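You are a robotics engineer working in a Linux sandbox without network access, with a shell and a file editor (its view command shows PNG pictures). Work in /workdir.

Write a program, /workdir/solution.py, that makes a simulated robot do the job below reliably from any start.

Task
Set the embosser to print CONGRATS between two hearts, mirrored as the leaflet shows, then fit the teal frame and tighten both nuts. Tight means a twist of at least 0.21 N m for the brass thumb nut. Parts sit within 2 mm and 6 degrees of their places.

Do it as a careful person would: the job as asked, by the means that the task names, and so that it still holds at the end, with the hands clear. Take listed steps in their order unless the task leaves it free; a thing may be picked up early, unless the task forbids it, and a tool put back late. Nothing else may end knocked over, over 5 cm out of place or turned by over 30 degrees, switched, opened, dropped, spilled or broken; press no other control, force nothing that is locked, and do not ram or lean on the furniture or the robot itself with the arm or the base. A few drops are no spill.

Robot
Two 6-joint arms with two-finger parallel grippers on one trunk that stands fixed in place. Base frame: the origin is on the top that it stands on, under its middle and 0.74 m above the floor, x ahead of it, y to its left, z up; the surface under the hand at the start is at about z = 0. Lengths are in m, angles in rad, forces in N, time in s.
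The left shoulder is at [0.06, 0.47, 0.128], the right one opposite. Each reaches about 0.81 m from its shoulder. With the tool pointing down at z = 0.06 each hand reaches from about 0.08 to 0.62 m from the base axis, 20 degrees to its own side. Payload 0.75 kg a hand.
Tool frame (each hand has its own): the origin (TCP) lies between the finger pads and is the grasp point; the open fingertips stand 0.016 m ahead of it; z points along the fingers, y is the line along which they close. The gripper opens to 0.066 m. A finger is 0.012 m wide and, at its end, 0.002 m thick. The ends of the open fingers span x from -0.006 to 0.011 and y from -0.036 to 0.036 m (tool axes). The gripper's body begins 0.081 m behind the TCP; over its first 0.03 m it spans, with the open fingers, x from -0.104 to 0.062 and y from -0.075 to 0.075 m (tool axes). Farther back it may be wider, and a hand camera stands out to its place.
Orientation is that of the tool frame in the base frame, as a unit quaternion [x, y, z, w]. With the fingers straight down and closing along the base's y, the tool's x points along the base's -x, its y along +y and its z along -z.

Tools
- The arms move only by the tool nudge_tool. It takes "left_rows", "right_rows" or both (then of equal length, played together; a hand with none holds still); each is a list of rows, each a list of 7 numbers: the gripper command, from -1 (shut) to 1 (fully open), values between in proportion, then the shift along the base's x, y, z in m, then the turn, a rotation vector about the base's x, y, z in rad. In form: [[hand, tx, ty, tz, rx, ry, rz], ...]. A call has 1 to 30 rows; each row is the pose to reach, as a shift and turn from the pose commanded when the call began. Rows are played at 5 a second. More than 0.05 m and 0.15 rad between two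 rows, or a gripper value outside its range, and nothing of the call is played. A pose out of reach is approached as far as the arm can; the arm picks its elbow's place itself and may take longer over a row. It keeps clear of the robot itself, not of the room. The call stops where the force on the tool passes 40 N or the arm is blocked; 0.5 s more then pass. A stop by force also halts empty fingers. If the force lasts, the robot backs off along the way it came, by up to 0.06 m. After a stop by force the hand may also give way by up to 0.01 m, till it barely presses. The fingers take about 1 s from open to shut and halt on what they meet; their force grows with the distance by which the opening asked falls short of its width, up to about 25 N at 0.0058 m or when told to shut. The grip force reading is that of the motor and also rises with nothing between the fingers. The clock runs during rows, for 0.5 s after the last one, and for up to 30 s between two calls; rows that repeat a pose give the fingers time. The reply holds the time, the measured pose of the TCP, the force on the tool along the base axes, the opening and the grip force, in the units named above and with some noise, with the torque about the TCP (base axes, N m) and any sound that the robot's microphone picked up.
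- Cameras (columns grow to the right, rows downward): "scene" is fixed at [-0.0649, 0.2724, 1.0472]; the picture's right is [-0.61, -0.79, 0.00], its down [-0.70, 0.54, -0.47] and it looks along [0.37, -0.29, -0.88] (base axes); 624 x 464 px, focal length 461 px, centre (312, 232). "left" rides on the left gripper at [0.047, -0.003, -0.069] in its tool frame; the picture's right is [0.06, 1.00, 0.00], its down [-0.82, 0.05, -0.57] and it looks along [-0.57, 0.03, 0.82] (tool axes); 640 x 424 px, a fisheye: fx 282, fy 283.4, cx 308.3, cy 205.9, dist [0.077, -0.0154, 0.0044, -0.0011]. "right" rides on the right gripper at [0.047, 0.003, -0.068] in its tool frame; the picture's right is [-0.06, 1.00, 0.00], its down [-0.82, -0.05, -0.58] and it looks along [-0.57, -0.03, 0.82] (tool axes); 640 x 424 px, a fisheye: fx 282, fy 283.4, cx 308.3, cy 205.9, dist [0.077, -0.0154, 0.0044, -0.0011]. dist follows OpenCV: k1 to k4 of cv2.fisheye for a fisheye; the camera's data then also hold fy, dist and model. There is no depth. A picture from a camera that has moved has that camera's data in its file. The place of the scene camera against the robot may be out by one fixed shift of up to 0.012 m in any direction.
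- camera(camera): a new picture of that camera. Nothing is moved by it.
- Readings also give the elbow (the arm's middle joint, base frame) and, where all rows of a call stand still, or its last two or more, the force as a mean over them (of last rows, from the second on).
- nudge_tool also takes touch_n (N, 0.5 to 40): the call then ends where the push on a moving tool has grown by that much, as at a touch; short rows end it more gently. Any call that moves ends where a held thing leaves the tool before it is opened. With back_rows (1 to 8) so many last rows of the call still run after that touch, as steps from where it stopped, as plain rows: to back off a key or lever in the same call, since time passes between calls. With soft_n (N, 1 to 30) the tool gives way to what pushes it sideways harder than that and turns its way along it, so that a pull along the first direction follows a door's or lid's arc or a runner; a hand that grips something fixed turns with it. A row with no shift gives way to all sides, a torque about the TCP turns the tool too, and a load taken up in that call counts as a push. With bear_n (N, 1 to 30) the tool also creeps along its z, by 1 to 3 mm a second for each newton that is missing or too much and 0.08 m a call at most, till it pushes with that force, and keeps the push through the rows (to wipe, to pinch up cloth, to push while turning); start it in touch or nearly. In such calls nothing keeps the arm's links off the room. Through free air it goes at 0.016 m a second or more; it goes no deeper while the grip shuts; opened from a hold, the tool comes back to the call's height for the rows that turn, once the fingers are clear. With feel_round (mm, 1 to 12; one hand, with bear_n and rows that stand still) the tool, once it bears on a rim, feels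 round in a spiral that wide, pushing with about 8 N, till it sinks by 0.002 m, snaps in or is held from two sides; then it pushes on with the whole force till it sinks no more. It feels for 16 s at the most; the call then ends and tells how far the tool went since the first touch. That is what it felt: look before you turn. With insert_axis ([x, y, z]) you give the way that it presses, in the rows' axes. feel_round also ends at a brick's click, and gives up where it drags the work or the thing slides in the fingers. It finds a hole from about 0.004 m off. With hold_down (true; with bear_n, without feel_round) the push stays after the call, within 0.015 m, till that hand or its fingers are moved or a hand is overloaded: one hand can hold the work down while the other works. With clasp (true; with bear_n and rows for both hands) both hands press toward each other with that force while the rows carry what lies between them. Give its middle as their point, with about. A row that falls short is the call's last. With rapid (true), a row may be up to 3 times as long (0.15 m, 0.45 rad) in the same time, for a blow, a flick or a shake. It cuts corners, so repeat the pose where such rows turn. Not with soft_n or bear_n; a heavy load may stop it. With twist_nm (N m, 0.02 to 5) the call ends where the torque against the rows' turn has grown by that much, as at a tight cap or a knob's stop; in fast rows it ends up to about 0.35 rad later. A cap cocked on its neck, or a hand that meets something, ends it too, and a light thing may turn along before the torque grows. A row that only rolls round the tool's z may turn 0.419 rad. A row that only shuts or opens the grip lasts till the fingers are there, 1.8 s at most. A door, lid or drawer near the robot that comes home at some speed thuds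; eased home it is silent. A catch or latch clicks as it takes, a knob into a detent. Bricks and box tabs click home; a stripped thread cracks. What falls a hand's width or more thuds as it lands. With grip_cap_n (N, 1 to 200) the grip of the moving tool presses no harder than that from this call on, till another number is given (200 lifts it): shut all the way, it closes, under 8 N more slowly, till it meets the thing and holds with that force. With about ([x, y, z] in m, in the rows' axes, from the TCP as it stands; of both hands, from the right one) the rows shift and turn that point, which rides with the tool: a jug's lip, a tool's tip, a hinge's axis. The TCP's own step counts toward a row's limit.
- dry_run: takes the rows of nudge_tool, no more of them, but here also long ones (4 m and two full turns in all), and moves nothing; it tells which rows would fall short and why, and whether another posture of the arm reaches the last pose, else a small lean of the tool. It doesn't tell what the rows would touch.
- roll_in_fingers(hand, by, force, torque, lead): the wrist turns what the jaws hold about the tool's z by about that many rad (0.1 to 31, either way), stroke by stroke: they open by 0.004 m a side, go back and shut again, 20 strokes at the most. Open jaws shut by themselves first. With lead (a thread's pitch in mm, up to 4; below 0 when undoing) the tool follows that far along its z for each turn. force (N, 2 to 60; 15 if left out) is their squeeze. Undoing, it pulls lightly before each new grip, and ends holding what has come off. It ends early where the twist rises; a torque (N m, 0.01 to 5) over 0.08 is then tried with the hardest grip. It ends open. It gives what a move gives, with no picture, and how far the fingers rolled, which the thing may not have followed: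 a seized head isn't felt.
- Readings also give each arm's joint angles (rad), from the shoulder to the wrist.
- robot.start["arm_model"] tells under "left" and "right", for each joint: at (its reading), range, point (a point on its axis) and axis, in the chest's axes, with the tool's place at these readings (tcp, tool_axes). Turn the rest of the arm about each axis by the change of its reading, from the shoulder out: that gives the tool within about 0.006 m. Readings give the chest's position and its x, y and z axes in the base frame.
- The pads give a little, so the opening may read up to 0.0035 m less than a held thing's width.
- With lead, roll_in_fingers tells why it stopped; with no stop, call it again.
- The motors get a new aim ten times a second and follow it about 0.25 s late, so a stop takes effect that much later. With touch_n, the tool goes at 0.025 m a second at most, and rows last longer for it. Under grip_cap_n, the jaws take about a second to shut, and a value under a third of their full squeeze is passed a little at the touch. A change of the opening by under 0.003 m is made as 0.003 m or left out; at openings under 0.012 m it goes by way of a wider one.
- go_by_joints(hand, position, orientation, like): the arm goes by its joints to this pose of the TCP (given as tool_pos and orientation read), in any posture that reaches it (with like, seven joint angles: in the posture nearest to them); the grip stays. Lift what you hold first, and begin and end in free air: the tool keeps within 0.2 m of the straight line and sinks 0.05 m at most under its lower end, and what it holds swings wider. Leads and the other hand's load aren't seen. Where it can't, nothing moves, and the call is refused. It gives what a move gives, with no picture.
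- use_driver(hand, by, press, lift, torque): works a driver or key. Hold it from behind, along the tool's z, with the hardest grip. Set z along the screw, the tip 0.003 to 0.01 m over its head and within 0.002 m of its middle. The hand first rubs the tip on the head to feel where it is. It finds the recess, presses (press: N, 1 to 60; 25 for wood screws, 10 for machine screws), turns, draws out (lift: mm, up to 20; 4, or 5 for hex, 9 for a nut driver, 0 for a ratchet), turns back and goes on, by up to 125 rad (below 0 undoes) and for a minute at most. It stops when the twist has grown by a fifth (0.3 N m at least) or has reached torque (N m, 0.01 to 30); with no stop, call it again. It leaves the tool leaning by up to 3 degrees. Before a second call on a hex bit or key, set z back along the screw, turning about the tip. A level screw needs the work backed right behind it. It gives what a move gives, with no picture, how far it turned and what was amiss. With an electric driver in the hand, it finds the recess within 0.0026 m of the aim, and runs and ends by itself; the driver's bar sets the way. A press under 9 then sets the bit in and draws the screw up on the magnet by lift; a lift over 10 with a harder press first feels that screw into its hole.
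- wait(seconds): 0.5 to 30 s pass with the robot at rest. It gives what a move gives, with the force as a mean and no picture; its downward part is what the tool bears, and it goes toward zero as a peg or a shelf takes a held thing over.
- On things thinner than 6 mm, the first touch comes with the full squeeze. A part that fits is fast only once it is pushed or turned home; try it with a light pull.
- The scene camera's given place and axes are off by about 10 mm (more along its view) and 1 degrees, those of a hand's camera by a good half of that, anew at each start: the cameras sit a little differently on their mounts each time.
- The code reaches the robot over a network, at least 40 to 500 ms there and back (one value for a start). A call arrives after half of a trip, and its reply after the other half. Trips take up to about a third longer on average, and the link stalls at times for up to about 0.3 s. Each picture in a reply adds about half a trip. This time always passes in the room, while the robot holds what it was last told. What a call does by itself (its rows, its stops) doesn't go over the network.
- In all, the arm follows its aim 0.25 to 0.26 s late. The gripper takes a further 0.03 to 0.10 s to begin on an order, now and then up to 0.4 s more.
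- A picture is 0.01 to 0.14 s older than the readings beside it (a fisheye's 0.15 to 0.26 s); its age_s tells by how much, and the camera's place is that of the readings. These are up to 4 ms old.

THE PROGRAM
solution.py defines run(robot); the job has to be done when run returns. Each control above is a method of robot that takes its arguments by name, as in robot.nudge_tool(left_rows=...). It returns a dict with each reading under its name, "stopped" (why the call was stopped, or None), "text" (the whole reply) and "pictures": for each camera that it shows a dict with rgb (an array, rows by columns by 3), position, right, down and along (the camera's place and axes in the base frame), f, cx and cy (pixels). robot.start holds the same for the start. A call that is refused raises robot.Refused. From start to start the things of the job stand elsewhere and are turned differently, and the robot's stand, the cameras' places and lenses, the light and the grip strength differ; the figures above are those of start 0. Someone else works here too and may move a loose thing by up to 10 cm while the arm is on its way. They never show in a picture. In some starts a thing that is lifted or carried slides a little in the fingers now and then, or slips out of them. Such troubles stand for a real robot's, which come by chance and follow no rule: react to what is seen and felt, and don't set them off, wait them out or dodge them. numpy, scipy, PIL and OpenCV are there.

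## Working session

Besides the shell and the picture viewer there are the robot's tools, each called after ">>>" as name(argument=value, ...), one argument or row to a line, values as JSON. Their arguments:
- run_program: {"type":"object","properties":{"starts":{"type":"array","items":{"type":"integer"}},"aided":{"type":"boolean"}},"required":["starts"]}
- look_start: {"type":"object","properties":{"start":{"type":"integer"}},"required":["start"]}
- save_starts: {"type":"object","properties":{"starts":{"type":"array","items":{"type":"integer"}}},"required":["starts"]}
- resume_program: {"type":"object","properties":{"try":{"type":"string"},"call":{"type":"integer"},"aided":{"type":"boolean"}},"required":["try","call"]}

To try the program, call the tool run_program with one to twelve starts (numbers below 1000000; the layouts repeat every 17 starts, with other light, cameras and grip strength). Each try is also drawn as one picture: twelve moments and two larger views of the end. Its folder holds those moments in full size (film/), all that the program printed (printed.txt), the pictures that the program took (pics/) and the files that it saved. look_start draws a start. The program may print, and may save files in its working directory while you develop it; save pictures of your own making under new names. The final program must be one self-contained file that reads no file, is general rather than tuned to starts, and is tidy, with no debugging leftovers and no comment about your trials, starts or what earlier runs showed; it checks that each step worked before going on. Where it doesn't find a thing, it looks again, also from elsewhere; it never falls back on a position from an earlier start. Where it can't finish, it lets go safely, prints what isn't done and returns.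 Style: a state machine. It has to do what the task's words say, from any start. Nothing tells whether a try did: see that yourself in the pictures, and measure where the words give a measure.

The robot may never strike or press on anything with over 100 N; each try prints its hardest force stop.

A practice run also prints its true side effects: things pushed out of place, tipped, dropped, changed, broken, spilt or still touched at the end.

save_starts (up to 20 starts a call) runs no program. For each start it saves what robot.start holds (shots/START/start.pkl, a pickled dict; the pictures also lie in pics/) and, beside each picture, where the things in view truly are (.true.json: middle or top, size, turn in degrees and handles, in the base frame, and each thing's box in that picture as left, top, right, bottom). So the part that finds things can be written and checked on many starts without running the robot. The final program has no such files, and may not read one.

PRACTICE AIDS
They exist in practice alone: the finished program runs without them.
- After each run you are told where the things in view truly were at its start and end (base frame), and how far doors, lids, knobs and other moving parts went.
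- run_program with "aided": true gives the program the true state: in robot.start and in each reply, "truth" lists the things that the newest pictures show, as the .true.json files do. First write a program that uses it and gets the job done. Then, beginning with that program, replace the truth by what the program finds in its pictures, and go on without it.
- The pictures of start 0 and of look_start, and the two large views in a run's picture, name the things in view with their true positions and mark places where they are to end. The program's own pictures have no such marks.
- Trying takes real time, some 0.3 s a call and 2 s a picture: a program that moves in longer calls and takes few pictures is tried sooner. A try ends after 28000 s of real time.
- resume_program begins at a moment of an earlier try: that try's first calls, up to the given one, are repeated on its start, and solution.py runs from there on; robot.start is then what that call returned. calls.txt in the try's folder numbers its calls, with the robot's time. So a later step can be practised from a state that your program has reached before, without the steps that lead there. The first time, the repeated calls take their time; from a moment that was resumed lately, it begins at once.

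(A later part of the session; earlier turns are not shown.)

>>> run_program(
  starts=[190,191,192,193,194,195,197,199,202,203,204,206],
  aided=false,
)

```text
start 190: the program ran to its end; ended at 1424 s after 634 calls; force stops 0; side effects: none; picture: runs/046_start190/film.png
truly, at the start (base frame, m): embosser rail middle [0.401, -0.125, 0.021], turned -90.0 degrees; heart tile middle [0.32, -0.114, 0.013], turned 168.0 degrees; letter c tile middle [0.381, -0.322, 0.013], turned -175.0 degrees; letter o tile middle [0.306, -0.169, 0.013], turned 26.0 degrees; letter n tile middle [0.377, 0.1, 0.013], turned 95.0 degrees; letter g tile middle [0.345, 0.147, 0.013], turned -51.0 degrees; letter r tile middle [0.298, -0.39, 0.013], turned -135.0 degrees; letter a tile middle [0.196, -0.346, 0.013], turned 24.0 degrees; letter t tile middle [0.555, -0.428, 0.013], turned -40.0 degrees; letter s tile middle [0.195, 0.007, 0.013], turned -178.0 degrees; heart tile middle [0.213, -0.269, 0.013], turned -89.0 degrees; clamp frame middle [0.5, -0.161, 0.005], turned -93.0 degrees; brass thumb nut middle [0.5, 0.039, 0.009], turned 137.0 degrees; brass thumb nut middle [0.613, -0.379, 0.009], turned 78.0 degrees; letter e tile middle [0.288, -0.265, 0.013], turned -86.0 degrees; hand wheel middle [0.503, 0.475, 0.014], turned 90.0 degrees
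truly, at the end (base frame, m): embosser rail middle [0.402, -0.127, 0.021], turned -91.0 degrees; heart tile middle [0.401, -0.221, 0.027], turned -91.0 degrees; letter c tile middle [0.401, -0.2, 0.027], turned -91.0 degrees; letter o tile middle [0.401, -0.179, 0.027], turned -91.0 degrees; letter n tile middle [0.402, -0.158, 0.027], turned -91.0 degrees; letter g tile middle [0.402, -0.137, 0.027], turned -91.0 degrees; letter r tile middle [0.402, -0.116, 0.027], turned -91.0 degrees; letter a tile middle [0.403, -0.095, 0.027], turned -91.0 degrees; letter t tile middle [0.403, -0.074, 0.027], turned -91.0 degrees; letter s tile middle [0.404, -0.053, 0.027], turned -91.0 degrees; heart tile middle [0.404, -0.032, 0.027], turned -91.0 degrees; clamp frame middle [0.403, -0.126, 0.025], turned -91.0 degrees; brass thumb nut middle [0.405, 0.016, 0.039], turned 47.0 degrees; brass thumb nut middle [0.4, -0.27, 0.039], turned -73.0 degrees; bearing plate middle [0.293, 0.475, 0.005], turned -90.0 degrees; steel thumb nut middle [0.333, 0.335, 0.009], turned 90.0 degrees
truly, parts that move: pink fudge box inner wall turns from 90 (shut) to 0 (open) degrees: -0 at the start, -0 to -0 on the way, -0 at the end; pink fudge box wall top turns from 90 (shut) to 0 (open) degrees: -0 at the start, -0 to -0 on the way, -0 at the end
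the right nut holds a twist of 0.28 N m
the left nut holds a twist of 0.28 N m
the job is done

start 191: the program ran to its end; ended at 1855 s after 738 calls; force stops 0; side effects: none; picture: runs/046_start191/film.png
truly, at the start (base frame, m): embosser rail middle [0.306, -0.111, 0.021], turned -90.0 degrees; heart tile middle [0.17, -0.013, 0.013], turned -70.0 degrees; letter c tile middle [0.346, -0.506, 0.013], turned -105.0 degrees; letter o tile middle [0.116, -0.335, 0.013], turned 176.0 degrees; letter n tile middle [0.225, -0.216, 0.013], turned -37.0 degrees; letter g tile middle [0.425, 0.165, 0.013], turned 170.0 degrees; letter r tile middle [0.13, -0.266, 0.013], turned -7.0 degrees; letter a tile middle [0.215, -0.166, 0.013], turned 62.0 degrees; letter t tile middle [0.231, -0.328, 0.013], turned 167.0 degrees; letter s tile middle [0.169, -0.069, 0.013], turned -146.0 degrees; heart tile middle [0.306, 0.117, 0.013], turned -130.0 degrees; clamp frame middle [0.393, -0.145, 0.005], turned -90.0 degrees; brass thumb nut middle [0.376, 0.089, 0.009], turned 16.0 degrees; brass thumb nut middle [0.285, -0.368, 0.009], turned 85.0 degrees; spacer sleeve middle [0.379, 0.234, 0.066], turned -90.0 degrees; letter p tile middle [0.343, -0.35, 0.013], turned -97.0 degrees
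truly, at the end (base frame, m): embosser rail middle [0.306, -0.112, 0.021], turned -91.0 degrees; heart tile middle [0.304, -0.206, 0.027], turned -91.0 degrees; letter c tile middle [0.304, -0.185, 0.027], turned -91.0 degrees; letter o tile middle [0.305, -0.164, 0.027], turned 89.0 degrees; letter n tile middle [0.305, -0.143, 0.027], turned -91.0 degrees; letter g tile middle [0.306, -0.122, 0.027], turned -91.0 degrees; letter r tile middle [0.306, -0.101, 0.027], turned -91.0 degrees; letter a tile middle [0.307, -0.081, 0.027], turned -91.0 degrees; letter t tile middle [0.307, -0.059, 0.027], turned -91.0 degrees; letter s tile middle [0.307, -0.039, 0.027], turned 89.0 degrees; heart tile middle [0.308, -0.018, 0.027], turned -91.0 degrees; clamp frame middle [0.305, -0.111, 0.025], turned -91.0 degrees; brass thumb nut middle [0.309, 0.031, 0.039], turned -49.0 degrees; brass thumb nut middle [0.304, -0.255, 0.039], turned -112.0 degrees; drive roller middle [0.379, 0.296, 0.068], turned -90.0 degrees; letter p tile middle [0.343, -0.35, 0.013], turned -97.0 degrees
truly, parts that move: pink fudge box inner wall turns from 90 (shut) to 0 (open) degrees: -0 at the start, -0 to -0 on the way, -0 at the end; pink fudge box wall top turns from 90 (shut) to 0 (open) degrees: -0 at the start, -0 to -0 on the way, -0 at the end
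the right nut holds a twist of 0.28 N m
the left nut holds a twist of 0.28 N m
the job is done

start 192: the program ran to its end; ended at 1326 s after 585 calls; force stops 0; side effects: none; picture: runs/046_start192/film.png
truly, at the start (base frame, m): embosser rail middle [0.344, -0.213, 0.021], turned 92.0 degrees; heart tile middle [0.138, -0.164, 0.013], turned -142.0 degrees; letter c tile middle [0.303, -0.426, 0.013], turned 82.0 degrees; letter o tile middle [0.25, -0.557, 0.013], turned -41.0 degrees; letter n tile middle [0.253, -0.168, 0.013], turned -50.0 degrees; letter g tile middle [0.226, 0.041, 0.013], turned -110.0 degrees; letter r tile middle [0.198, -0.265, 0.013], turned -140.0 degrees; letter a tile middle [0.277, -0.089, 0.013], turned 146.0 degrees; letter t tile middle [0.32, -0.502, 0.013], turned -87.0 degrees; letter s tile middle [0.153, -0.106, 0.013], turned 108.0 degrees; heart tile middle [0.34, -0.002, 0.013], turned 93.0 degrees; clamp frame middle [0.455, -0.178, 0.005], turned -91.0 degrees; brass thumb nut middle [0.491, 0.113, 0.009], turned -20.0 degrees; brass thumb nut middle [0.467, -0.391, 0.009], turned 103.0 degrees; idle roller middle [0.429, 0.604, 0.061], turned -90.0 degrees; hand wheel middle [0.453, 0.425, 0.014], turned 90.0 degrees
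truly, at the end (base frame, m): embosser rail middle [0.339, -0.214, 0.021], turned 92.0 degrees; heart tile middle [0.336, -0.12, 0.027], turned -88.0 degrees; letter c tile middle [0.341, -0.288, 0.027], turned -88.0 degrees; letter o tile middle [0.34, -0.266, 0.027], turned -88.0 degrees; letter n tile middle [0.34, -0.245, 0.027], turned -88.0 degrees; letter g tile middle [0.339, -0.225, 0.027], turned -88.0 degrees; letter r tile middle [0.339, -0.203, 0.027], turned -88.0 degrees; letter a tile middle [0.338, -0.183, 0.027], turned -88.0 degrees; letter t tile middle [0.337, -0.162, 0.027], turned -88.0 degrees; letter s tile middle [0.337, -0.141, 0.027], turned 92.0 degrees; heart tile middle [0.342, -0.308, 0.027], turned -88.0 degrees; clamp frame middle [0.34, -0.213, 0.025], turned -88.0 degrees; brass thumb nut middle [0.335, -0.071, 0.039], turned 149.0 degrees; brass thumb nut middle [0.343, -0.357, 0.039], turned -49.0 degrees; letter p tile middle [0.393, -0.4, 0.013], turned -97.0 degrees; letter e tile middle [0.238, -0.315, 0.013], turned -86.0 degrees
truly, parts that move: pink fudge box inner wall turns from 90 (shut) to 0 (open) degrees: -0 at the start, -0 to -0 on the way, -0 at the end; pink fudge box wall top turns from 90 (shut) to 0 (open) degrees: -0 at the start, -0 to -0 on the way, -0 at the end
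the right nut holds a twist of 0.28 N m
the left nut holds a twist of 0.28 N m
the job is done

start 193: the program ran to its end; ended at 1493 s after 677 calls; force stops 0; side effects: none; picture: runs/046_start193/film.png
truly, at the start (base frame, m): embosser rail middle [0.411, -0.162, 0.021], turned -91.0 degrees; heart tile middle [0.176, 0.048, 0.013], turned 179.0 degrees; letter c tile middle [0.236, -0.315, 0.013], turned -162.0 degrees; letter o tile middle [0.5, -0.471, 0.013], turned 80.0 degrees; letter n tile middle [0.25, -0.123, 0.013], turned 101.0 degrees; letter g tile middle [0.335, 0.041, 0.013], turned 54.0 degrees; letter r tile middle [0.34, -0.142, 0.013], turned -88.0 degrees; letter a tile middle [0.289, -0.221, 0.013], turned -175.0 degrees; letter t tile middle [0.615, -0.417, 0.013], turned -29.0 degrees; letter s tile middle [0.157, -0.17, 0.013], turned 103.0 degrees; heart tile middle [0.297, -0.098, 0.013], turned -21.0 degrees; clamp frame middle [0.49, -0.124, 0.005], turned -88.0 degrees; brass thumb nut middle [0.388, 0.123, 0.009], turned 123.0 degrees; brass thumb nut middle [0.4, -0.49, 0.009], turned 60.0 degrees; letter e tile middle [0.288, -0.265, 0.013], turned -86.0 degrees; letter p tile middle [0.443, -0.35, 0.013], turned -97.0 degrees
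truly, at the end (base frame, m): embosser rail middle [0.4, -0.164, 0.021], turned -88.0 degrees; heart tile middle [0.396, -0.069, 0.027], turned -88.0 degrees; letter c tile middle [0.403, -0.237, 0.027], turned -87.0 degrees; letter o tile middle [0.402, -0.216, 0.027], turned -88.0 degrees; letter n tile middle [0.401, -0.195, 0.027], turned 92.0 degrees; letter g tile middle [0.4, -0.174, 0.027], turned -88.0 degrees; letter r tile middle [0.399, -0.153, 0.027], turned -87.0 degrees; letter a tile middle [0.399, -0.132, 0.027], turned -88.0 degrees; letter t tile middle [0.398, -0.111, 0.027], turned -87.0 degrees; letter s tile middle [0.397, -0.091, 0.027], turned 92.0 degrees; heart tile middle [0.404, -0.258, 0.027], turned -88.0 degrees; clamp frame middle [0.401, -0.163, 0.025], turned -87.0 degrees; brass thumb nut middle [0.394, -0.021, 0.039], turned 53.0 degrees; brass thumb nut middle [0.406, -0.307, 0.039], turned -117.0 degrees; bearing plate middle [0.293, 0.475, 0.005], turned -90.0 degrees; steel thumb nut middle [0.333, 0.335, 0.009], turned 90.0 degrees
truly, parts that move: pink fudge box inner wall turns from 90 (shut) to 0 (open) degrees: -0 at the start, -0 to -0 on the way, -0 at the end; pink fudge box wall top turns from 90 (shut) to 0 (open) degrees: -0 at the start, -0 to -0 on the way, -0 at the end; pink fudge box left front ear turns from 90 (shut) to 0 (open) degrees: -0 at the start, -0 to -0 on the way, -0 at the end
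the right nut holds a twist of 0.28 N m
the left nut holds a twist of 0.28 N m
the job is done

start 194: the program ran to its end; ended at 1436 s after 626 calls; force stops 0; side effects: none; picture: runs/046_start194/film.png
truly, at the start (base frame, m): embosser rail middle [0.355, -0.181, 0.021], turned -84.0 degrees; heart tile middle [0.251, -0.18, 0.013], turned -143.0 degrees; letter c tile middle [0.211, -0.428, 0.013], turned -33.0 degrees; letter o tile middle [0.139, -0.213, 0.013], turned -131.0 degrees; letter n tile middle [0.182, 0.054, 0.013], turned 150.0 degrees; letter g tile middle [0.241, -0.006, 0.013], turned -6.0 degrees; letter r tile middle [0.306, -0.438, 0.013], turned 150.0 degrees; letter a tile middle [0.353, -0.456, 0.013], turned -148.0 degrees; letter t tile middle [0.497, -0.486, 0.013], turned -20.0 degrees; letter s tile middle [0.415, 0.099, 0.013], turned -122.0 degrees; heart tile middle [0.145, -0.132, 0.013], turned 14.0 degrees; clamp frame middle [0.443, -0.195, 0.005], turned -90.0 degrees; brass thumb nut middle [0.44, 0.003, 0.009], turned 176.0 degrees; brass thumb nut middle [0.408, -0.485, 0.009], turned 143.0 degrees; brass bush middle [0.367, 0.184, 0.027], turned -90.0 degrees; spacer sleeve middle [0.429, 0.184, 0.066], turned -90.0 degrees
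truly, at the end (base frame, m): embosser rail middle [0.352, -0.181, 0.021], turned -85.0 degrees; heart tile middle [0.36, -0.276, 0.027], turned -85.0 degrees; letter c tile middle [0.358, -0.254, 0.027], turned -85.0 degrees; letter o tile middle [0.357, -0.233, 0.027], turned 95.0 degrees; letter n tile middle [0.355, -0.212, 0.027], turned 95.0 degrees; letter g tile middle [0.352, -0.192, 0.027], turned -85.0 degrees; letter r tile middle [0.351, -0.171, 0.027], turned -85.0 degrees; letter a tile middle [0.348, -0.15, 0.027], turned -85.0 degrees; letter t tile middle [0.347, -0.129, 0.027], turned -85.0 degrees; letter s tile middle [0.345, -0.109, 0.027], turned 95.0 degrees; heart tile middle [0.343, -0.087, 0.027], turned -85.0 degrees; clamp frame middle [0.352, -0.181, 0.025], turned -85.0 degrees; brass thumb nut middle [0.338, -0.039, 0.039], turned 122.0 degrees; brass thumb nut middle [0.365, -0.324, 0.039], turned -33.0 degrees; bearing plate middle [0.243, 0.425, 0.005], turned -90.0 degrees; letter p tile middle [0.393, -0.4, 0.013], turned -97.0 degrees
truly, parts that move: pink fudge box inner wall turns from 90 (shut) to 0 (open) degrees: -0 at the start, -0 to -0 on the way, -0 at the end
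the right nut holds a twist of 0.28 N m
the left nut holds a twist of 0.26 N m
the job is done

start 195: the program ran to its end; ended at 1257 s after 586 calls; force stops 0; side effects: none; picture: runs/046_start195/film.png
truly, at the start (base frame, m): embosser rail middle [0.307, -0.14, 0.021], turned -88.0 degrees; heart tile middle [0.085, -0.124, 0.013], turned -25.0 degrees; letter c tile middle [0.204, -0.154, 0.013], turned 103.0 degrees; letter o tile middle [0.07, -0.281, 0.013], turned -179.0 degrees; letter n tile middle [0.128, -0.136, 0.013], turned 175.0 degrees; letter g tile middle [0.164, 0.099, 0.013], turned 20.0 degrees; letter r tile middle [0.238, -0.262, 0.013], turned -174.0 degrees; letter a tile middle [0.212, -0.112, 0.013], turned 109.0 degrees; letter t tile middle [0.23, -0.445, 0.013], turned 157.0 degrees; letter s tile middle [0.252, 0.063, 0.013], turned 31.0 degrees; heart tile middle [0.145, -0.081, 0.013], turned 58.0 degrees; clamp frame middle [0.394, -0.143, 0.005], turned -92.0 degrees; brass thumb nut middle [0.323, 0.095, 0.009], turned 88.0 degrees; brass thumb nut middle [0.415, -0.403, 0.009], turned 68.0 degrees; paper crimper leaflet middle [0.539, 0.475, 0.133], turned -90.0 degrees; hand wheel middle [0.403, 0.475, 0.014], turned 90.0 degrees
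truly, at the end (base frame, m): embosser rail middle [0.307, -0.14, 0.021], turned -88.0 degrees; heart tile middle [0.302, -0.045, 0.027], turned -88.0 degrees; letter c tile middle [0.309, -0.213, 0.027], turned -88.0 degrees; letter o tile middle [0.309, -0.192, 0.027], turned 92.0 degrees; letter n tile middle [0.308, -0.171, 0.027], turned 92.0 degrees; letter g tile middle [0.307, -0.15, 0.027], turned -88.0 degrees; letter r tile middle [0.306, -0.129, 0.027], turned -88.0 degrees; letter a tile middle [0.305, -0.108, 0.027], turned -88.0 degrees; letter t tile middle [0.304, -0.087, 0.027], turned -88.0 degrees; letter s tile middle [0.303, -0.066, 0.027], turned 92.0 degrees; heart tile middle [0.311, -0.234, 0.027], turned -88.0 degrees; clamp frame middle [0.307, -0.139, 0.025], turned -88.0 degrees; brass thumb nut middle [0.301, 0.003, 0.039], turned 23.0 degrees; brass thumb nut middle [0.313, -0.282, 0.039], turned -116.0 degrees; hand wheel middle [0.403, 0.475, 0.014], turned 90.0 degrees; drive roller middle [0.379, 0.296, 0.068], turned -90.0 degrees
truly, parts that move: pink fudge box inner wall turns from 90 (shut) to 0 (open) degrees: -0 at the start, -0 to -0 on the way, -0 at the end
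the right nut holds a twist of 0.28 N m
the left nut holds a twist of 0.28 N m
the job is done

start 197: the program ran to its end; ended at 1482 s after 704 calls; force stops 0; side effects: none; picture: runs/046_start197/film.png
truly, at the start (base frame, m): embosser rail middle [0.358, -0.174, 0.021], turned -87.0 degrees; heart tile middle [0.273, 0.137, 0.013], turned 170.0 degrees; letter c tile middle [0.457, -0.507, 0.013], turned -123.0 degrees; letter o tile middle [0.229, -0.245, 0.013], turned 102.0 degrees; letter n tile middle [0.318, 0.025, 0.013], turned -21.0 degrees; letter g tile middle [0.336, 0.115, 0.013], turned -31.0 degrees; letter r tile middle [0.16, -0.139, 0.013], turned 152.0 degrees; letter a tile middle [0.226, -0.149, 0.013], turned 46.0 degrees; letter t tile middle [0.162, -0.331, 0.013], turned 124.0 degrees; letter s tile middle [0.26, -0.095, 0.013], turned 48.0 degrees; heart tile middle [0.251, -0.504, 0.013], turned -5.0 degrees; clamp frame middle [0.449, -0.186, 0.005], turned -90.0 degrees; brass thumb nut middle [0.403, 0.051, 0.009], turned -123.0 degrees; brass thumb nut middle [0.356, -0.466, 0.009], turned 92.0 degrees; brass bush middle [0.367, 0.184, 0.027], turned -90.0 degrees; spacer sleeve middle [0.429, 0.184, 0.066], turned -90.0 degrees
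truly, at the end (base frame, m): embosser rail middle [0.353, -0.176, 0.021], turned -89.0 degrees; heart tile middle [0.351, -0.081, 0.027], turned -89.0 degrees; letter c tile middle [0.355, -0.249, 0.027], turned -89.0 degrees; letter o tile middle [0.354, -0.228, 0.027], turned 91.0 degrees; letter n tile middle [0.354, -0.207, 0.027], turned -89.0 degrees; letter g tile middle [0.353, -0.186, 0.027], turned -89.0 degrees; letter r tile middle [0.353, -0.165, 0.027], turned -89.0 degrees; letter a tile middle [0.353, -0.144, 0.027], turned -88.0 degrees; letter t tile middle [0.352, -0.123, 0.027], turned -89.0 degrees; letter s tile middle [0.352, -0.102, 0.027], turned -89.0 degrees; heart tile middle [0.355, -0.27, 0.027], turned -89.0 degrees; clamp frame middle [0.353, -0.175, 0.025], turned -89.0 degrees; brass thumb nut middle [0.35, -0.033, 0.039], turned 162.0 degrees; brass thumb nut middle [0.356, -0.319, 0.039], turned -92.0 degrees; bearing plate middle [0.243, 0.425, 0.005], turned -90.0 degrees; letter p tile middle [0.393, -0.4, 0.013], turned -97.0 degrees
truly, parts that move: pink fudge box inner wall turns from 90 (shut) to 0 (open) degrees: -0 at the start, -0 to -0 on the way, -0 at the end; pink fudge box left front ear turns from 90 (shut) to 0 (open) degrees: -0 at the start, -0 to -0 on the way, -0 at the end
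the right nut holds a twist of 0.28 N m
the left nut holds a twist of 0.28 N m
the job is done

start 199: the program ran to its end; ended at 1237 s after 561 calls; force stops 0; side effects: none; picture: runs/046_start199/film.png
truly, at the start (base frame, m): embosser rail middle [0.364, -0.134, 0.021], turned -88.0 degrees; heart tile middle [0.26, -0.012, 0.013], turned 3.0 degrees; letter c tile middle [0.175, -0.257, 0.013], turned 53.0 degrees; letter o tile middle [0.555, -0.422, 0.013], turned 34.0 degrees; letter n tile middle [0.374, 0.081, 0.013], turned 173.0 degrees; letter g tile middle [0.189, -0.122, 0.013], turned 48.0 degrees; letter r tile middle [0.266, -0.43, 0.013], turned 4.0 degrees; letter a tile middle [0.269, -0.334, 0.013], turned -88.0 degrees; letter t tile middle [0.501, -0.474, 0.013], turned -98.0 degrees; letter s tile middle [0.271, 0.053, 0.013], turned -75.0 degrees; heart tile middle [0.134, -0.084, 0.013], turned 167.0 degrees; clamp frame middle [0.443, -0.145, 0.005], turned -90.0 degrees; brass thumb nut middle [0.441, 0.108, 0.009], turned 106.0 degrees; brass thumb nut middle [0.336, -0.405, 0.009], turned -100.0 degrees; spacer sleeve middle [0.429, 0.234, 0.066], turned -90.0 degrees; brass bush middle [0.367, 0.234, 0.027], turned -90.0 degrees
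truly, at the end (base frame, m): embosser rail middle [0.363, -0.134, 0.021], turned -89.0 degrees; heart tile middle [0.365, -0.228, 0.027], turned -89.0 degrees; letter c tile middle [0.365, -0.207, 0.027], turned -89.0 degrees; letter o tile middle [0.364, -0.186, 0.027], turned 91.0 degrees; letter n tile middle [0.364, -0.165, 0.027], turned 91.0 degrees; letter g tile middle [0.363, -0.145, 0.027], turned -89.0 degrees; letter r tile middle [0.363, -0.123, 0.027], turned -89.0 degrees; letter a tile middle [0.362, -0.103, 0.027], turned -89.0 degrees; letter t tile middle [0.362, -0.082, 0.027], turned -89.0 degrees; letter s tile middle [0.362, -0.061, 0.027], turned -89.0 degrees; heart tile middle [0.361, -0.039, 0.027], turned -89.0 degrees; clamp frame middle [0.363, -0.133, 0.025], turned -89.0 degrees; brass thumb nut middle [0.36, 0.009, 0.039], turned 104.0 degrees; brass thumb nut middle [0.367, -0.277, 0.039], turned 74.0 degrees; letter p tile middle [0.393, -0.35, 0.013], turned -97.0 degrees; pink fudge box inner wall middle [0.275, -0.654, 0.002], turned to -0.0 degrees (shut 90.0, open 0.0)
truly, parts that move: pink fudge box inner wall turns from 90 (shut) to 0 (open) degrees: -0 at the start, -0 to -0 on the way, -0 at the end; pink fudge box wall top turns from 90 (shut) to 0 (open) degrees: -0 at the start, -0 to -0 on the way, -0 at the end; pink fudge box left front ear turns from 90 (shut) to 0 (open) degrees: -0 at the start, -0 to -0 on the way, -0 at the end
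the right nut holds a twist of 0.28 N m
the left nut holds a twist of 0.28 N m
the job is done

start 202: the program ran to its end; ended at 1396 s after 571 calls; force stops 0; side effects: none; picture: runs/046_start202/film.png
truly, at the start (base frame, m): embosser rail middle [0.301, -0.256, 0.021], turned -85.0 degrees; heart tile middle [0.258, 0.138, 0.013], turned -81.0 degrees; letter c tile middle [0.256, 0.019, 0.013], turned 59.0 degrees; letter o tile middle [0.191, -0.317, 0.013], turned 135.0 degrees; letter n tile middle [0.106, -0.188, 0.013], turned -40.0 degrees; letter g tile middle [0.082, -0.312, 0.013], turned 160.0 degrees; letter r tile middle [0.188, -0.221, 0.013], turned 6.0 degrees; letter a tile middle [0.316, -0.526, 0.013], turned 85.0 degrees; letter t tile middle [0.252, -0.526, 0.013], turned -31.0 degrees; letter s tile middle [0.159, -0.159, 0.013], turned 10.0 degrees; heart tile middle [0.208, -0.074, 0.013], turned 141.0 degrees; clamp frame middle [0.399, -0.279, 0.005], turned -90.0 degrees; brass thumb nut middle [0.346, 0.039, 0.009], turned 71.0 degrees; brass thumb nut middle [0.469, -0.502, 0.009], turned -147.0 degrees; idle roller middle [0.379, 0.554, 0.061], turned -90.0 degrees; spacer sleeve middle [0.379, 0.616, 0.066], turned -90.0 degrees
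truly, at the end (base frame, m): embosser rail middle [0.295, -0.257, 0.021], turned -85.0 degrees; heart tile middle [0.286, -0.163, 0.027], turned -85.0 degrees; letter c tile middle [0.301, -0.33, 0.027], turned -84.0 degrees; letter o tile middle [0.3, -0.309, 0.027], turned -85.0 degrees; letter n tile middle [0.298, -0.288, 0.027], turned -85.0 degrees; letter g tile middle [0.296, -0.267, 0.027], turned -85.0 degrees; letter r tile middle [0.294, -0.246, 0.027], turned -84.0 degrees; letter a tile middle [0.292, -0.225, 0.027], turned -85.0 degrees; letter t tile middle [0.29, -0.204, 0.027], turned -85.0 degrees; letter s tile middle [0.288, -0.184, 0.027], turned -85.0 degrees; heart tile middle [0.303, -0.351, 0.027], turned -85.0 degrees; clamp frame middle [0.295, -0.256, 0.025], turned -85.0 degrees; brass thumb nut middle [0.307, -0.399, 0.039], turned -136.0 degrees; brass thumb nut middle [0.282, -0.114, 0.039], turned -113.0 degrees; idle roller middle [0.379, 0.554, 0.061], turned -90.0 degrees; brass bush middle [0.317, 0.554, 0.027], turned -90.0 degrees
the right nut holds a twist of 0.28 N m
the left nut holds a twist of 0.28 N m
the job is done

start 203: the program ran to its end; ended at 1486 s after 656 calls; force stops 0; side effects: none; picture: runs/046_start203/film.png
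truly, at the start (base frame, m): embosser rail middle [0.403, -0.158, 0.021], turned -89.0 degrees; heart tile middle [0.232, -0.08, 0.013], turned -135.0 degrees; letter c tile middle [0.33, -0.128, 0.013], turned 48.0 degrees; letter o tile middle [0.368, -0.447, 0.013], turned -110.0 degrees; letter n tile middle [0.533, 0.111, 0.013], turned -153.0 degrees; letter g tile middle [0.453, 0.151, 0.013], turned -66.0 degrees; letter r tile middle [0.57, -0.435, 0.013], turned -160.0 degrees; letter a tile middle [0.296, -0.312, 0.013], turned 111.0 degrees; letter t tile middle [0.229, -0.432, 0.013], turned 170.0 degrees; letter s tile middle [0.336, 0.118, 0.013], turned -165.0 degrees; heart tile middle [0.296, -0.184, 0.013], turned 30.0 degrees; clamp frame middle [0.49, -0.159, 0.005], turned -83.0 degrees; brass thumb nut middle [0.427, 0.036, 0.009], turned 89.0 degrees; brass thumb nut middle [0.463, -0.422, 0.009], turned -171.0 degrees; brass bush middle [0.417, 0.234, 0.027], turned -90.0 degrees; spacer sleeve middle [0.479, 0.234, 0.066], turned -90.0 degrees
truly, at the end (base frame, m): embosser rail middle [0.403, -0.158, 0.021], turned -90.0 degrees; heart tile middle [0.402, -0.064, 0.027], turned -89.0 degrees; letter c tile middle [0.403, -0.231, 0.027], turned -89.0 degrees; letter o tile middle [0.403, -0.21, 0.027], turned -90.0 degrees; letter n tile middle [0.403, -0.19, 0.027], turned 90.0 degrees; letter g tile middle [0.402, -0.169, 0.027], turned -90.0 degrees; letter r tile middle [0.402, -0.148, 0.027], turned -90.0 degrees; letter a tile middle [0.402, -0.127, 0.027], turned -90.0 degrees; letter t tile middle [0.402, -0.105, 0.027], turned -89.0 degrees; letter s tile middle [0.402, -0.084, 0.027], turned 91.0 degrees; heart tile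 middle [0.403, -0.252, 0.027], turned -89.0 degrees; clamp frame middle [0.403, -0.157, 0.025], turned -90.0 degrees; brass thumb nut middle [0.401, -0.015, 0.039], turned -28.0 degrees; brass thumb nut middle [0.404, -0.301, 0.039], turned 9.0 degrees; bearing plate middle [0.293, 0.475, 0.005], turned -90.0 degrees; steel thumb nut middle [0.333, 0.615, 0.009], turned 90.0 degrees
truly, parts that move: pink fudge box inner wall turns from 90 (shut) to 0 (open) degrees: -0 at the start, -0 to -0 on the way, -0 at the end; pink fudge box wall top turns from 90 (shut) to 0 (open) degrees: -0 at the start, -0 to -0 on the way, -0 at the end; pink fudge box right front ear turns from 90 (shut) to 0 (open) degrees: -0 at the start, -0 to -0 on the way, -0 at the end; pink fudge box left front ear turns from 90 (shut) to 0 (open) degrees: -0 at the start, -0 to -0 on the way, -0 at the end
the right nut holds a twist of 0.28 N m
the left nut holds a twist of 0.28 N m
the job is done

start 204: the program ran to its end; ended at 1503 s after 665 calls; force stops 0; side effects: none; picture: runs/046_start204/film.png
truly, at the start (base frame, m): embosser rail middle [0.312, -0.127, 0.021], turned -89.0 degrees; heart tile middle [0.224, -0.059, 0.013], turned 88.0 degrees; letter c tile middle [0.252, 0.169, 0.013], turned -141.0 degrees; letter o tile middle [0.213, -0.189, 0.013], turned -85.0 degrees; letter n tile middle [0.226, 0.067, 0.013], turned 113.0 degrees; letter g tile middle [0.25, 0.225, 0.013], turned -159.0 degrees; letter r tile middle [0.17, -0.336, 0.013], turned -38.0 degrees; letter a tile middle [0.094, -0.205, 0.013], turned -20.0 degrees; letter t tile middle [0.166, -0.389, 0.013], turned -26.0 degrees; letter s tile middle [0.145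, -0.136, 0.013], turned -135.0 degrees; heart tile middle [0.103, 0.011, 0.013], turned -133.0 degrees; clamp frame middle [0.4, -0.142, 0.005], turned -88.0 degrees; brass thumb nut middle [0.292, 0.106, 0.009], turned -1.0 degrees; brass thumb nut middle [0.277, -0.343, 0.009], turned -9.0 degrees; paper crimper leaflet middle [0.539, 0.475, 0.133], turned -90.0 degrees; hand wheel middle [0.403, 0.475, 0.014], turned 90.0 degrees
truly, at the end (base frame, m): embosser rail middle [0.31, -0.126, 0.021], turned -89.0 degrees; heart tile middle [0.312, -0.22, 0.027], turned -89.0 degrees; letter c tile middle [0.311, -0.2, 0.027], turned -89.0 degrees; letter o tile middle [0.311, -0.178, 0.027], turned -89.0 degrees; letter n tile middle [0.31, -0.157, 0.027], turned 92.0 degrees; letter g tile middle [0.31, -0.137, 0.027], turned -89.0 degrees; letter r tile middle [0.309, -0.116, 0.027], turned -89.0 degrees; letter a tile middle [0.309, -0.095, 0.027], turned -88.0 degrees; letter t tile middle [0.308, -0.074, 0.027], turned -89.0 degrees; letter s tile middle [0.308, -0.053, 0.027], turned 91.0 degrees; heart tile middle [0.307, -0.032, 0.027], turned -88.0 degrees; clamp frame middle [0.31, -0.125, 0.025], turned -89.0 degrees; brass thumb nut middle [0.306, 0.017, 0.039], turned -66.0 degrees; brass thumb nut middle [0.313, -0.269, 0.039], turned 165.0 degrees; hand wheel middle [0.403, 0.475, 0.014], turned 90.0 degrees; drive roller middle [0.379, 0.296, 0.068], turned -90.0 degrees
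truly, parts that move: pink fudge box inner wall turns from 90 (shut) to 0 (open) degrees: -0 at the start, -0 to -0 on the way, -0 at the end
the right nut holds a twist of 0.28 N m
the left nut holds a twist of 0.28 N m
the job is done

start 206: the program ran to its end; ended at 1599 s after 701 calls; force stops 0; side effects: none; picture: runs/046_start206/film.png
truly, at the start (base frame, m): embosser rail middle [0.401, -0.161, 0.021], turned -99.0 degrees; heart tile middle [0.242, 0.044, 0.013], turned 11.0 degrees; letter c tile middle [0.24, -0.204, 0.013], turned 9.0 degrees; letter o tile middle [0.504, -0.404, 0.013], turned -119.0 degrees; letter n tile middle [0.56, 0.083, 0.013], turned -43.0 degrees; letter g tile middle [0.217, -0.058, 0.013], turned 122.0 degrees; letter r tile middle [0.414, -0.444, 0.013], turned -101.0 degrees; letter a tile middle [0.306, -0.225, 0.013], turned -9.0 degrees; letter t tile middle [0.38, -0.38, 0.013], turned -116.0 degrees; letter s tile middle [0.463, 0.088, 0.013], turned 12.0 degrees; heart tile middle [0.331, -0.462, 0.013], turned 115.0 degrees; clamp frame middle [0.493, -0.195, 0.005], turned -90.0 degrees; brass thumb nut middle [0.505, 0.053, 0.009], turned -86.0 degrees; brass thumb nut middle [0.516, -0.474, 0.009], turned 28.0 degrees; letter e tile middle [0.288, -0.315, 0.013], turned -86.0 degrees; brass bush middle [0.417, 0.184, 0.027], turned -90.0 degrees
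truly, at the end (base frame, m): embosser rail middle [0.393, -0.162, 0.021], turned -97.0 degrees; heart tile middle [0.405, -0.068, 0.027], turned -97.0 degrees; letter c tile middle [0.384, -0.234, 0.027], turned -97.0 degrees; letter o tile middle [0.387, -0.214, 0.027], turned -97.0 degrees; letter n tile middle [0.39, -0.193, 0.027], turned 83.0 degrees; letter g tile middle [0.392, -0.172, 0.027], turned -97.0 degrees; letter r tile middle [0.394, -0.151, 0.027], turned -97.0 degrees; letter a tile middle [0.397, -0.131, 0.027], turned -97.0 degrees; letter t tile middle [0.4, -0.11, 0.027], turned -97.0 degrees; letter s tile middle [0.403, -0.089, 0.027], turned -97.0 degrees; heart tile middle [0.382, -0.255, 0.027], turned -97.0 degrees; clamp frame middle [0.393, -0.161, 0.025], turned -97.0 degrees; brass thumb nut middle [0.411, -0.02, 0.039], turned -126.0 degrees; brass thumb nut middle [0.376, -0.304, 0.039], turned -161.0 degrees; letter e tile middle [0.288, -0.315, 0.013], turned -86.0 degrees; letter p tile middle [0.443, -0.4, 0.013], turned -97.0 degrees
truly, parts that move: pink fudge box inner wall turns from 90 (shut) to 0 (open) degrees: -0 at the start, -0 to -0 on the way, -0 at the end
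the right nut holds a twist of 0.28 N m
the left nut holds a twist of 0.26 N m
the job is done
```

```bash
cd /workdir && cmp solution.py dev/solution_046.py && ls runs/046_start191 && head -c 900 runs/046_start191/calls.txt && echo && for r in runs/046_*; do echo $r $(wc -l < $r/calls.txt) "thud:" $(grep -ci "thud" $r/calls.txt) "slip:" $(grep -ciE "slip|left the|leaves" $r/calls.txt) $(grep -v "^truly" $r/printed.txt | grep -vE "holds a twist|job is done" | head -3); done
```

```text
calls.txt
film
film.png
pics
printed.txt
solution.py
1 7.2 s nudge_tool
2 12.0 s nudge_tool
3 12.3 s camera
4 21.2 s nudge_tool
5 21.5 s camera
6 25.2 s nudge_tool
7 25.5 s camera
8 29.2 s nudge_tool
9 29.6 s camera
10 33.2 s nudge_tool
11 33.5 s camera
12 37.2 s nudge_tool
13 37.6 s camera
14 41.9 s nudge_tool
15 42.3 s camera
16 46.5 s nudge_tool
17 46.8 s camera
18 50.2 s nudge_tool
19 50.6 s camera
20 53.9 s nudge_tool
21 54.2 s camera
22 58.6 s nudge_tool
23 65.3 s nudge_tool
24 65.6 s camera
25 69.6 s nudge_tool
26 69.9 s camera
27 73.0 s nudge_tool
28 73.3 s camera
29 77.0 s nudge_tool
30 77.3 s camera
31 81.3 s nudge_tool
32 81.6 s camera
33 90.0 s nudge_tool
34 91.7 s nudge_tool
35 98.8 s nudge_tool
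36 99.2 s camera
37 103.5 s nudge_tool
38 105.2 s nudge_tool
39 107.8 s nudge_tool
40 112.1 s nudge_tool
41 112.4 s camera
42 115.5 s nudge_tool
43 115.8 s camera
44 118.3 s nudge_tool
45 120.3 s nudge_tool
46 122.3 s nudge_tool
47 124
runs/046_start190 634 thud: 0 slip: 0
runs/046_start191 738 thud: 0 slip: 0
runs/046_start192 585 thud: 0 slip: 0
runs/046_start193 677 thud: 0 slip: 0
runs/046_start194 626 thud: 0 slip: 0
runs/046_start195 586 thud: 0 slip: 0
runs/046_start197 704 thud: 0 slip: 0
runs/046_start199 561 thud: 0 slip: 0
runs/046_start202 571 thud: 0 slip: 0
runs/046_start203 656 thud: 0 slip: 0
runs/046_start204 665 thud: 0 slip: 0
runs/046_start206 701 thud: 0 slip: 0
```

View /workdir/runs/046_start191/film.png

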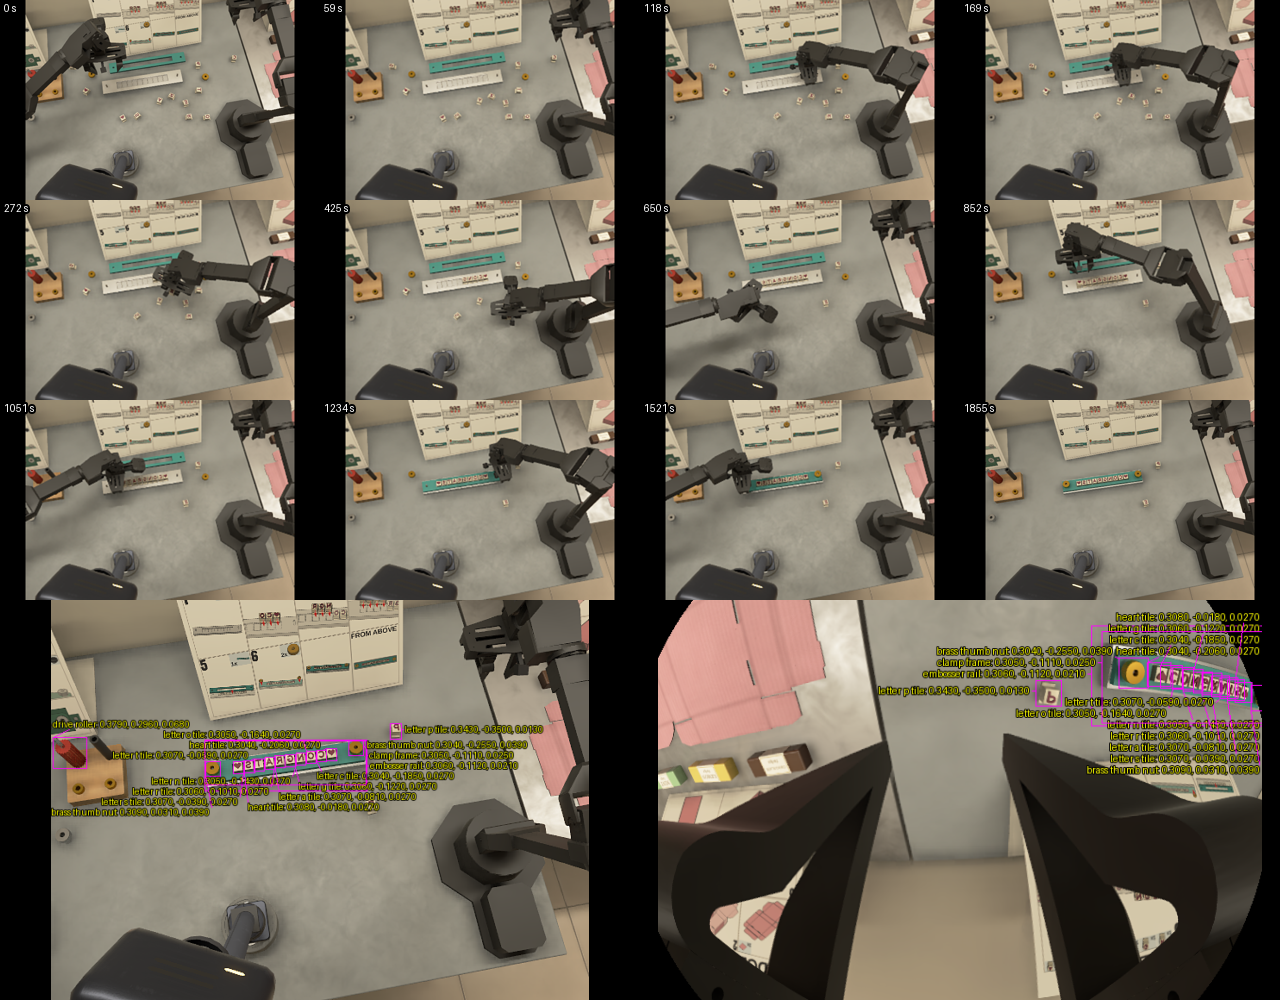

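```bash
cd /workdir && cat runs/046_start191/printed.txt | cut -c1-200; ls runs/046_start191/pics | tail -8; ls runs/046_start191/pics | wc -l; ls runs/046_start191/film; cat > dev/ends46.py <<'EOF'
import numpy as np
# rail x,y,turn; tiles in the order heart,C,O,N,G,R,A,T,S,heart (x,y,turn); frame; two nuts -- from the run report
D={
190:[(.402,-.127,-91),(.401,-.221,-91),(.401,-.2,-91),(.401,-.179,-91),(.402,-.158,-91),(.402,-.137,-91),(.402,-.116,-91),(.403,-.095,-91),(.403,-.074,-91),(.404,-.053,-91),(.404,-.032,-91),(.403,-.126,-91),(.4,-.27),(.405,.016)],
191:[(.306,-.112,-91),(.304,-.206,-91),(.304,-.185,-91),(.305,-.164,89),(.305,-.143,-91),(.306,-.122,-91),(.306,-.101,-91),(.307,-.081,-91),(.307,-.059,-91),(.307,-.039,89),(.308,-.018,-91),(.305,-.111,-91),(.304,-.255),(.309,.031)],
192:[(.339,-.214,-88),(.342,-.308,-88),(.341,-.288,-88),(.34,-.266,-88),(.34,-.245,-88),(.339,-.225,-88),(.339,-.203,-88),(.338,-.183,-88),(.337,-.162,-88),(.337,-.141,92),(.336,-.12,-88),(.34,-.213,-88),(.343,-.357),(.335,-.071)],
193:[(.4,-.164,-88),(.404,-.258,-88),(.403,-.237,-87),(.402,-.216,-88),(.401,-.195,92),(.4,-.174,-88),(.399,-.153,-87),(.399,-.132,-88),(.398,-.111,-87),(.397,-.091,92),(.396,-.069,-88),(.401,-.163,-87),(.406,-.307),(.394,-.021)],
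194:[(.352,-.181,-85),(.36,-.276,-85),(.358,-.254,-85),(.357,-.233,95),(.355,-.212,95),(.352,-.192,-85),(.351,-.171,-85),(.348,-.15,-85),(.347,-.129,-85),(.345,-.109,95),(.343,-.087,-85),(.352,-.181,-85),(.365,-.324),(.338,-.039)],
195:[(.307,-.14,-88),(.311,-.234,-88),(.309,-.213,-88),(.309,-.192,92),(.308,-.171,92),(.307,-.15,-88),(.306,-.129,-88),(.305,-.108,-88),(.304,-.087,-88),(.303,-.066,92),(.302,-.045,-88),(.307,-.139,-88),(.313,-.282),(.301,.003)],
197:[(.353,-.176,-89),(.355,-.27,-89),(.355,-.249,-89),(.354,-.228,91),(.354,-.207,-89),(.353,-.186,-89),(.353,-.165,-89),(.353,-.144,-88),(.352,-.123,-89),(.352,-.102,-89),(.351,-.081,-89),(.353,-.175,-89),(.356,-.319),(.35,-.033)],
199:[(.363,-.134,-89),(.365,-.228,-89),(.365,-.207,-89),(.364,-.186,91),(.364,-.165,91),(.363,-.145,-89),(.363,-.123,-89),(.362,-.103,-89),(.362,-.082,-89),(.362,-.061,-89),(.361,-.039,-89),(.363,-.133,-89),(.367,-.277),(.36,.009)],
202:[(.295,-.257,-85),(.303,-.351,-85),(.301,-.33,-84),(.3,-.309,-85),(.298,-.288,-85),(.296,-.267,-85),(.294,-.246,-84),(.292,-.225,-85),(.29,-.204,-85),(.288,-.184,-85),(.286,-.163,-85),(.295,-.256,-85),(.307,-.399),(.282,-.114)],
203:[(.403,-.158,-90),(.403,-.252,-89),(.403,-.231,-89),(.403,-.21,-90),(.403,-.19,90),(.402,-.169,-90),(.402,-.148,-90),(.402,-.127,-90),(.402,-.105,-89),(.402,-.084,91),(.402,-.064,-89),(.403,-.157,-90),(.404,-.301),(.401,-.015)],
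204:[(.31,-.126,-89),(.312,-.22,-89),(.311,-.2,-89),(.311,-.178,-89),(.31,-.157,92),(.31,-.137,-89),(.309,-.116,-89),(.309,-.095,-88),(.308,-.074,-89),(.308,-.053,91),(.307,-.032,-88),(.31,-.125,-89),(.313,-.269),(.306,.017)],
206:[(.393,-.162,-97),(.382,-.255,-97),(.384,-.234,-97),(.387,-.214,-97),(.39,-.193,83),(.392,-.172,-97),(.394,-.151,-97),(.397,-.131,-97),(.4,-.11,-97),(.403,-.089,-97),(.405,-.068,-97),(.393,-.161,-97),(.376,-.304),(.411,-.02)]}
for s,d in D.items():
    c=np.array(d[0][:2]); u=np.array(d[13])-d[12]; u/=np.linalg.norm(u)
    along=[(i-4.5)*.021 for i in range(10)]+[0,-.143,.143]
    e=[np.linalg.norm(np.array(p[:2])-c-a*u)*1e3 for p,a in zip(d[1:],along)]
    t=[abs((p[2]-d[0][2]+(90 if k in'ONS' else 180))%(180 if k in'ONS' else 360)-(90 if k in'ONS' else 180)) for p,k in zip(d[1:12],'hCONGRATShf')]
    print(s,'tiles %.1f frame %.1f nuts %.1f mm, turn %d deg'%(max(e[:10]),e[10],max(e[11:]),max(t)))
EOF
python3 dev/ends46.py
```

```text
the right nut holds a twist of 0.28 N m
the left nut holds a twist of 0.28 N m
the job is done
790_left.json
790_left.png
796_left.json
796_left.png
800_right.json
800_right.png
802_right.json
802_right.png
344
00_0s.png
01_59s.png
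02_118s.png
03_169s.png
04_272s.png
05_425s.png
06_650s.png
07_852s.png
08_1051s.png
09_1234s.png
10_1521s.png
11_1855s.png
190 tiles 0.9 frame 1.4 nuts 0.5 mm, turn 0 deg
191 tiles 0.9 frame 1.4 nuts 0.5 mm, turn 0 deg
192 tiles 0.7 frame 1.4 nuts 0.1 mm, turn 0 deg
193 tiles 0.8 frame 1.4 nuts 0.1 mm, turn 1 deg
194 tiles 1.3 frame 0.0 nuts 0.8 mm, turn 0 deg
195 tiles 1.2 frame 1.0 nuts 0.9 mm, turn 0 deg
197 tiles 0.8 frame 1.0 nuts 0.0 mm, turn 1 deg
199 tiles 0.9 frame 1.0 nuts 0.5 mm, turn 0 deg
202 tiles 0.8 frame 1.0 nuts 0.7 mm, turn 1 deg
203 tiles 1.2 frame 1.0 nuts 0.5 mm, turn 1 deg
204 tiles 1.0 frame 1.0 nuts 0.5 mm, turn 1 deg
206 tiles 1.0 frame 1.0 nuts 0.5 mm, turn 0 deg
```

```bash
cd /workdir && cat > dev/endmont.py <<'EOF'
import sys,glob,cv2,numpy as np
ims=[]
for r in sorted(glob.glob(f'/workdir/runs/{sys.argv[1]}_*')):
    f=sorted(glob.glob(r+'/pics/*_right.png'))[-1]; im=cv2.imread(f)
    im=cv2.resize(im[20:300,90:550],None,fx=1.0,fy=1.0); cv2.putText(im,r[-3:],(5,20),0,.7,(0,255,255),2); ims.append(im)
while len(ims)%3: ims.append(np.zeros_like(ims[0]))
cv2.imwrite('/workdir/dev/a.png',np.vstack([np.hstack(ims[k:k+3]) for k in range(0,len(ims),3)]))
EOF
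python3 dev/endmont.py 046
```

```text
(no output)
```

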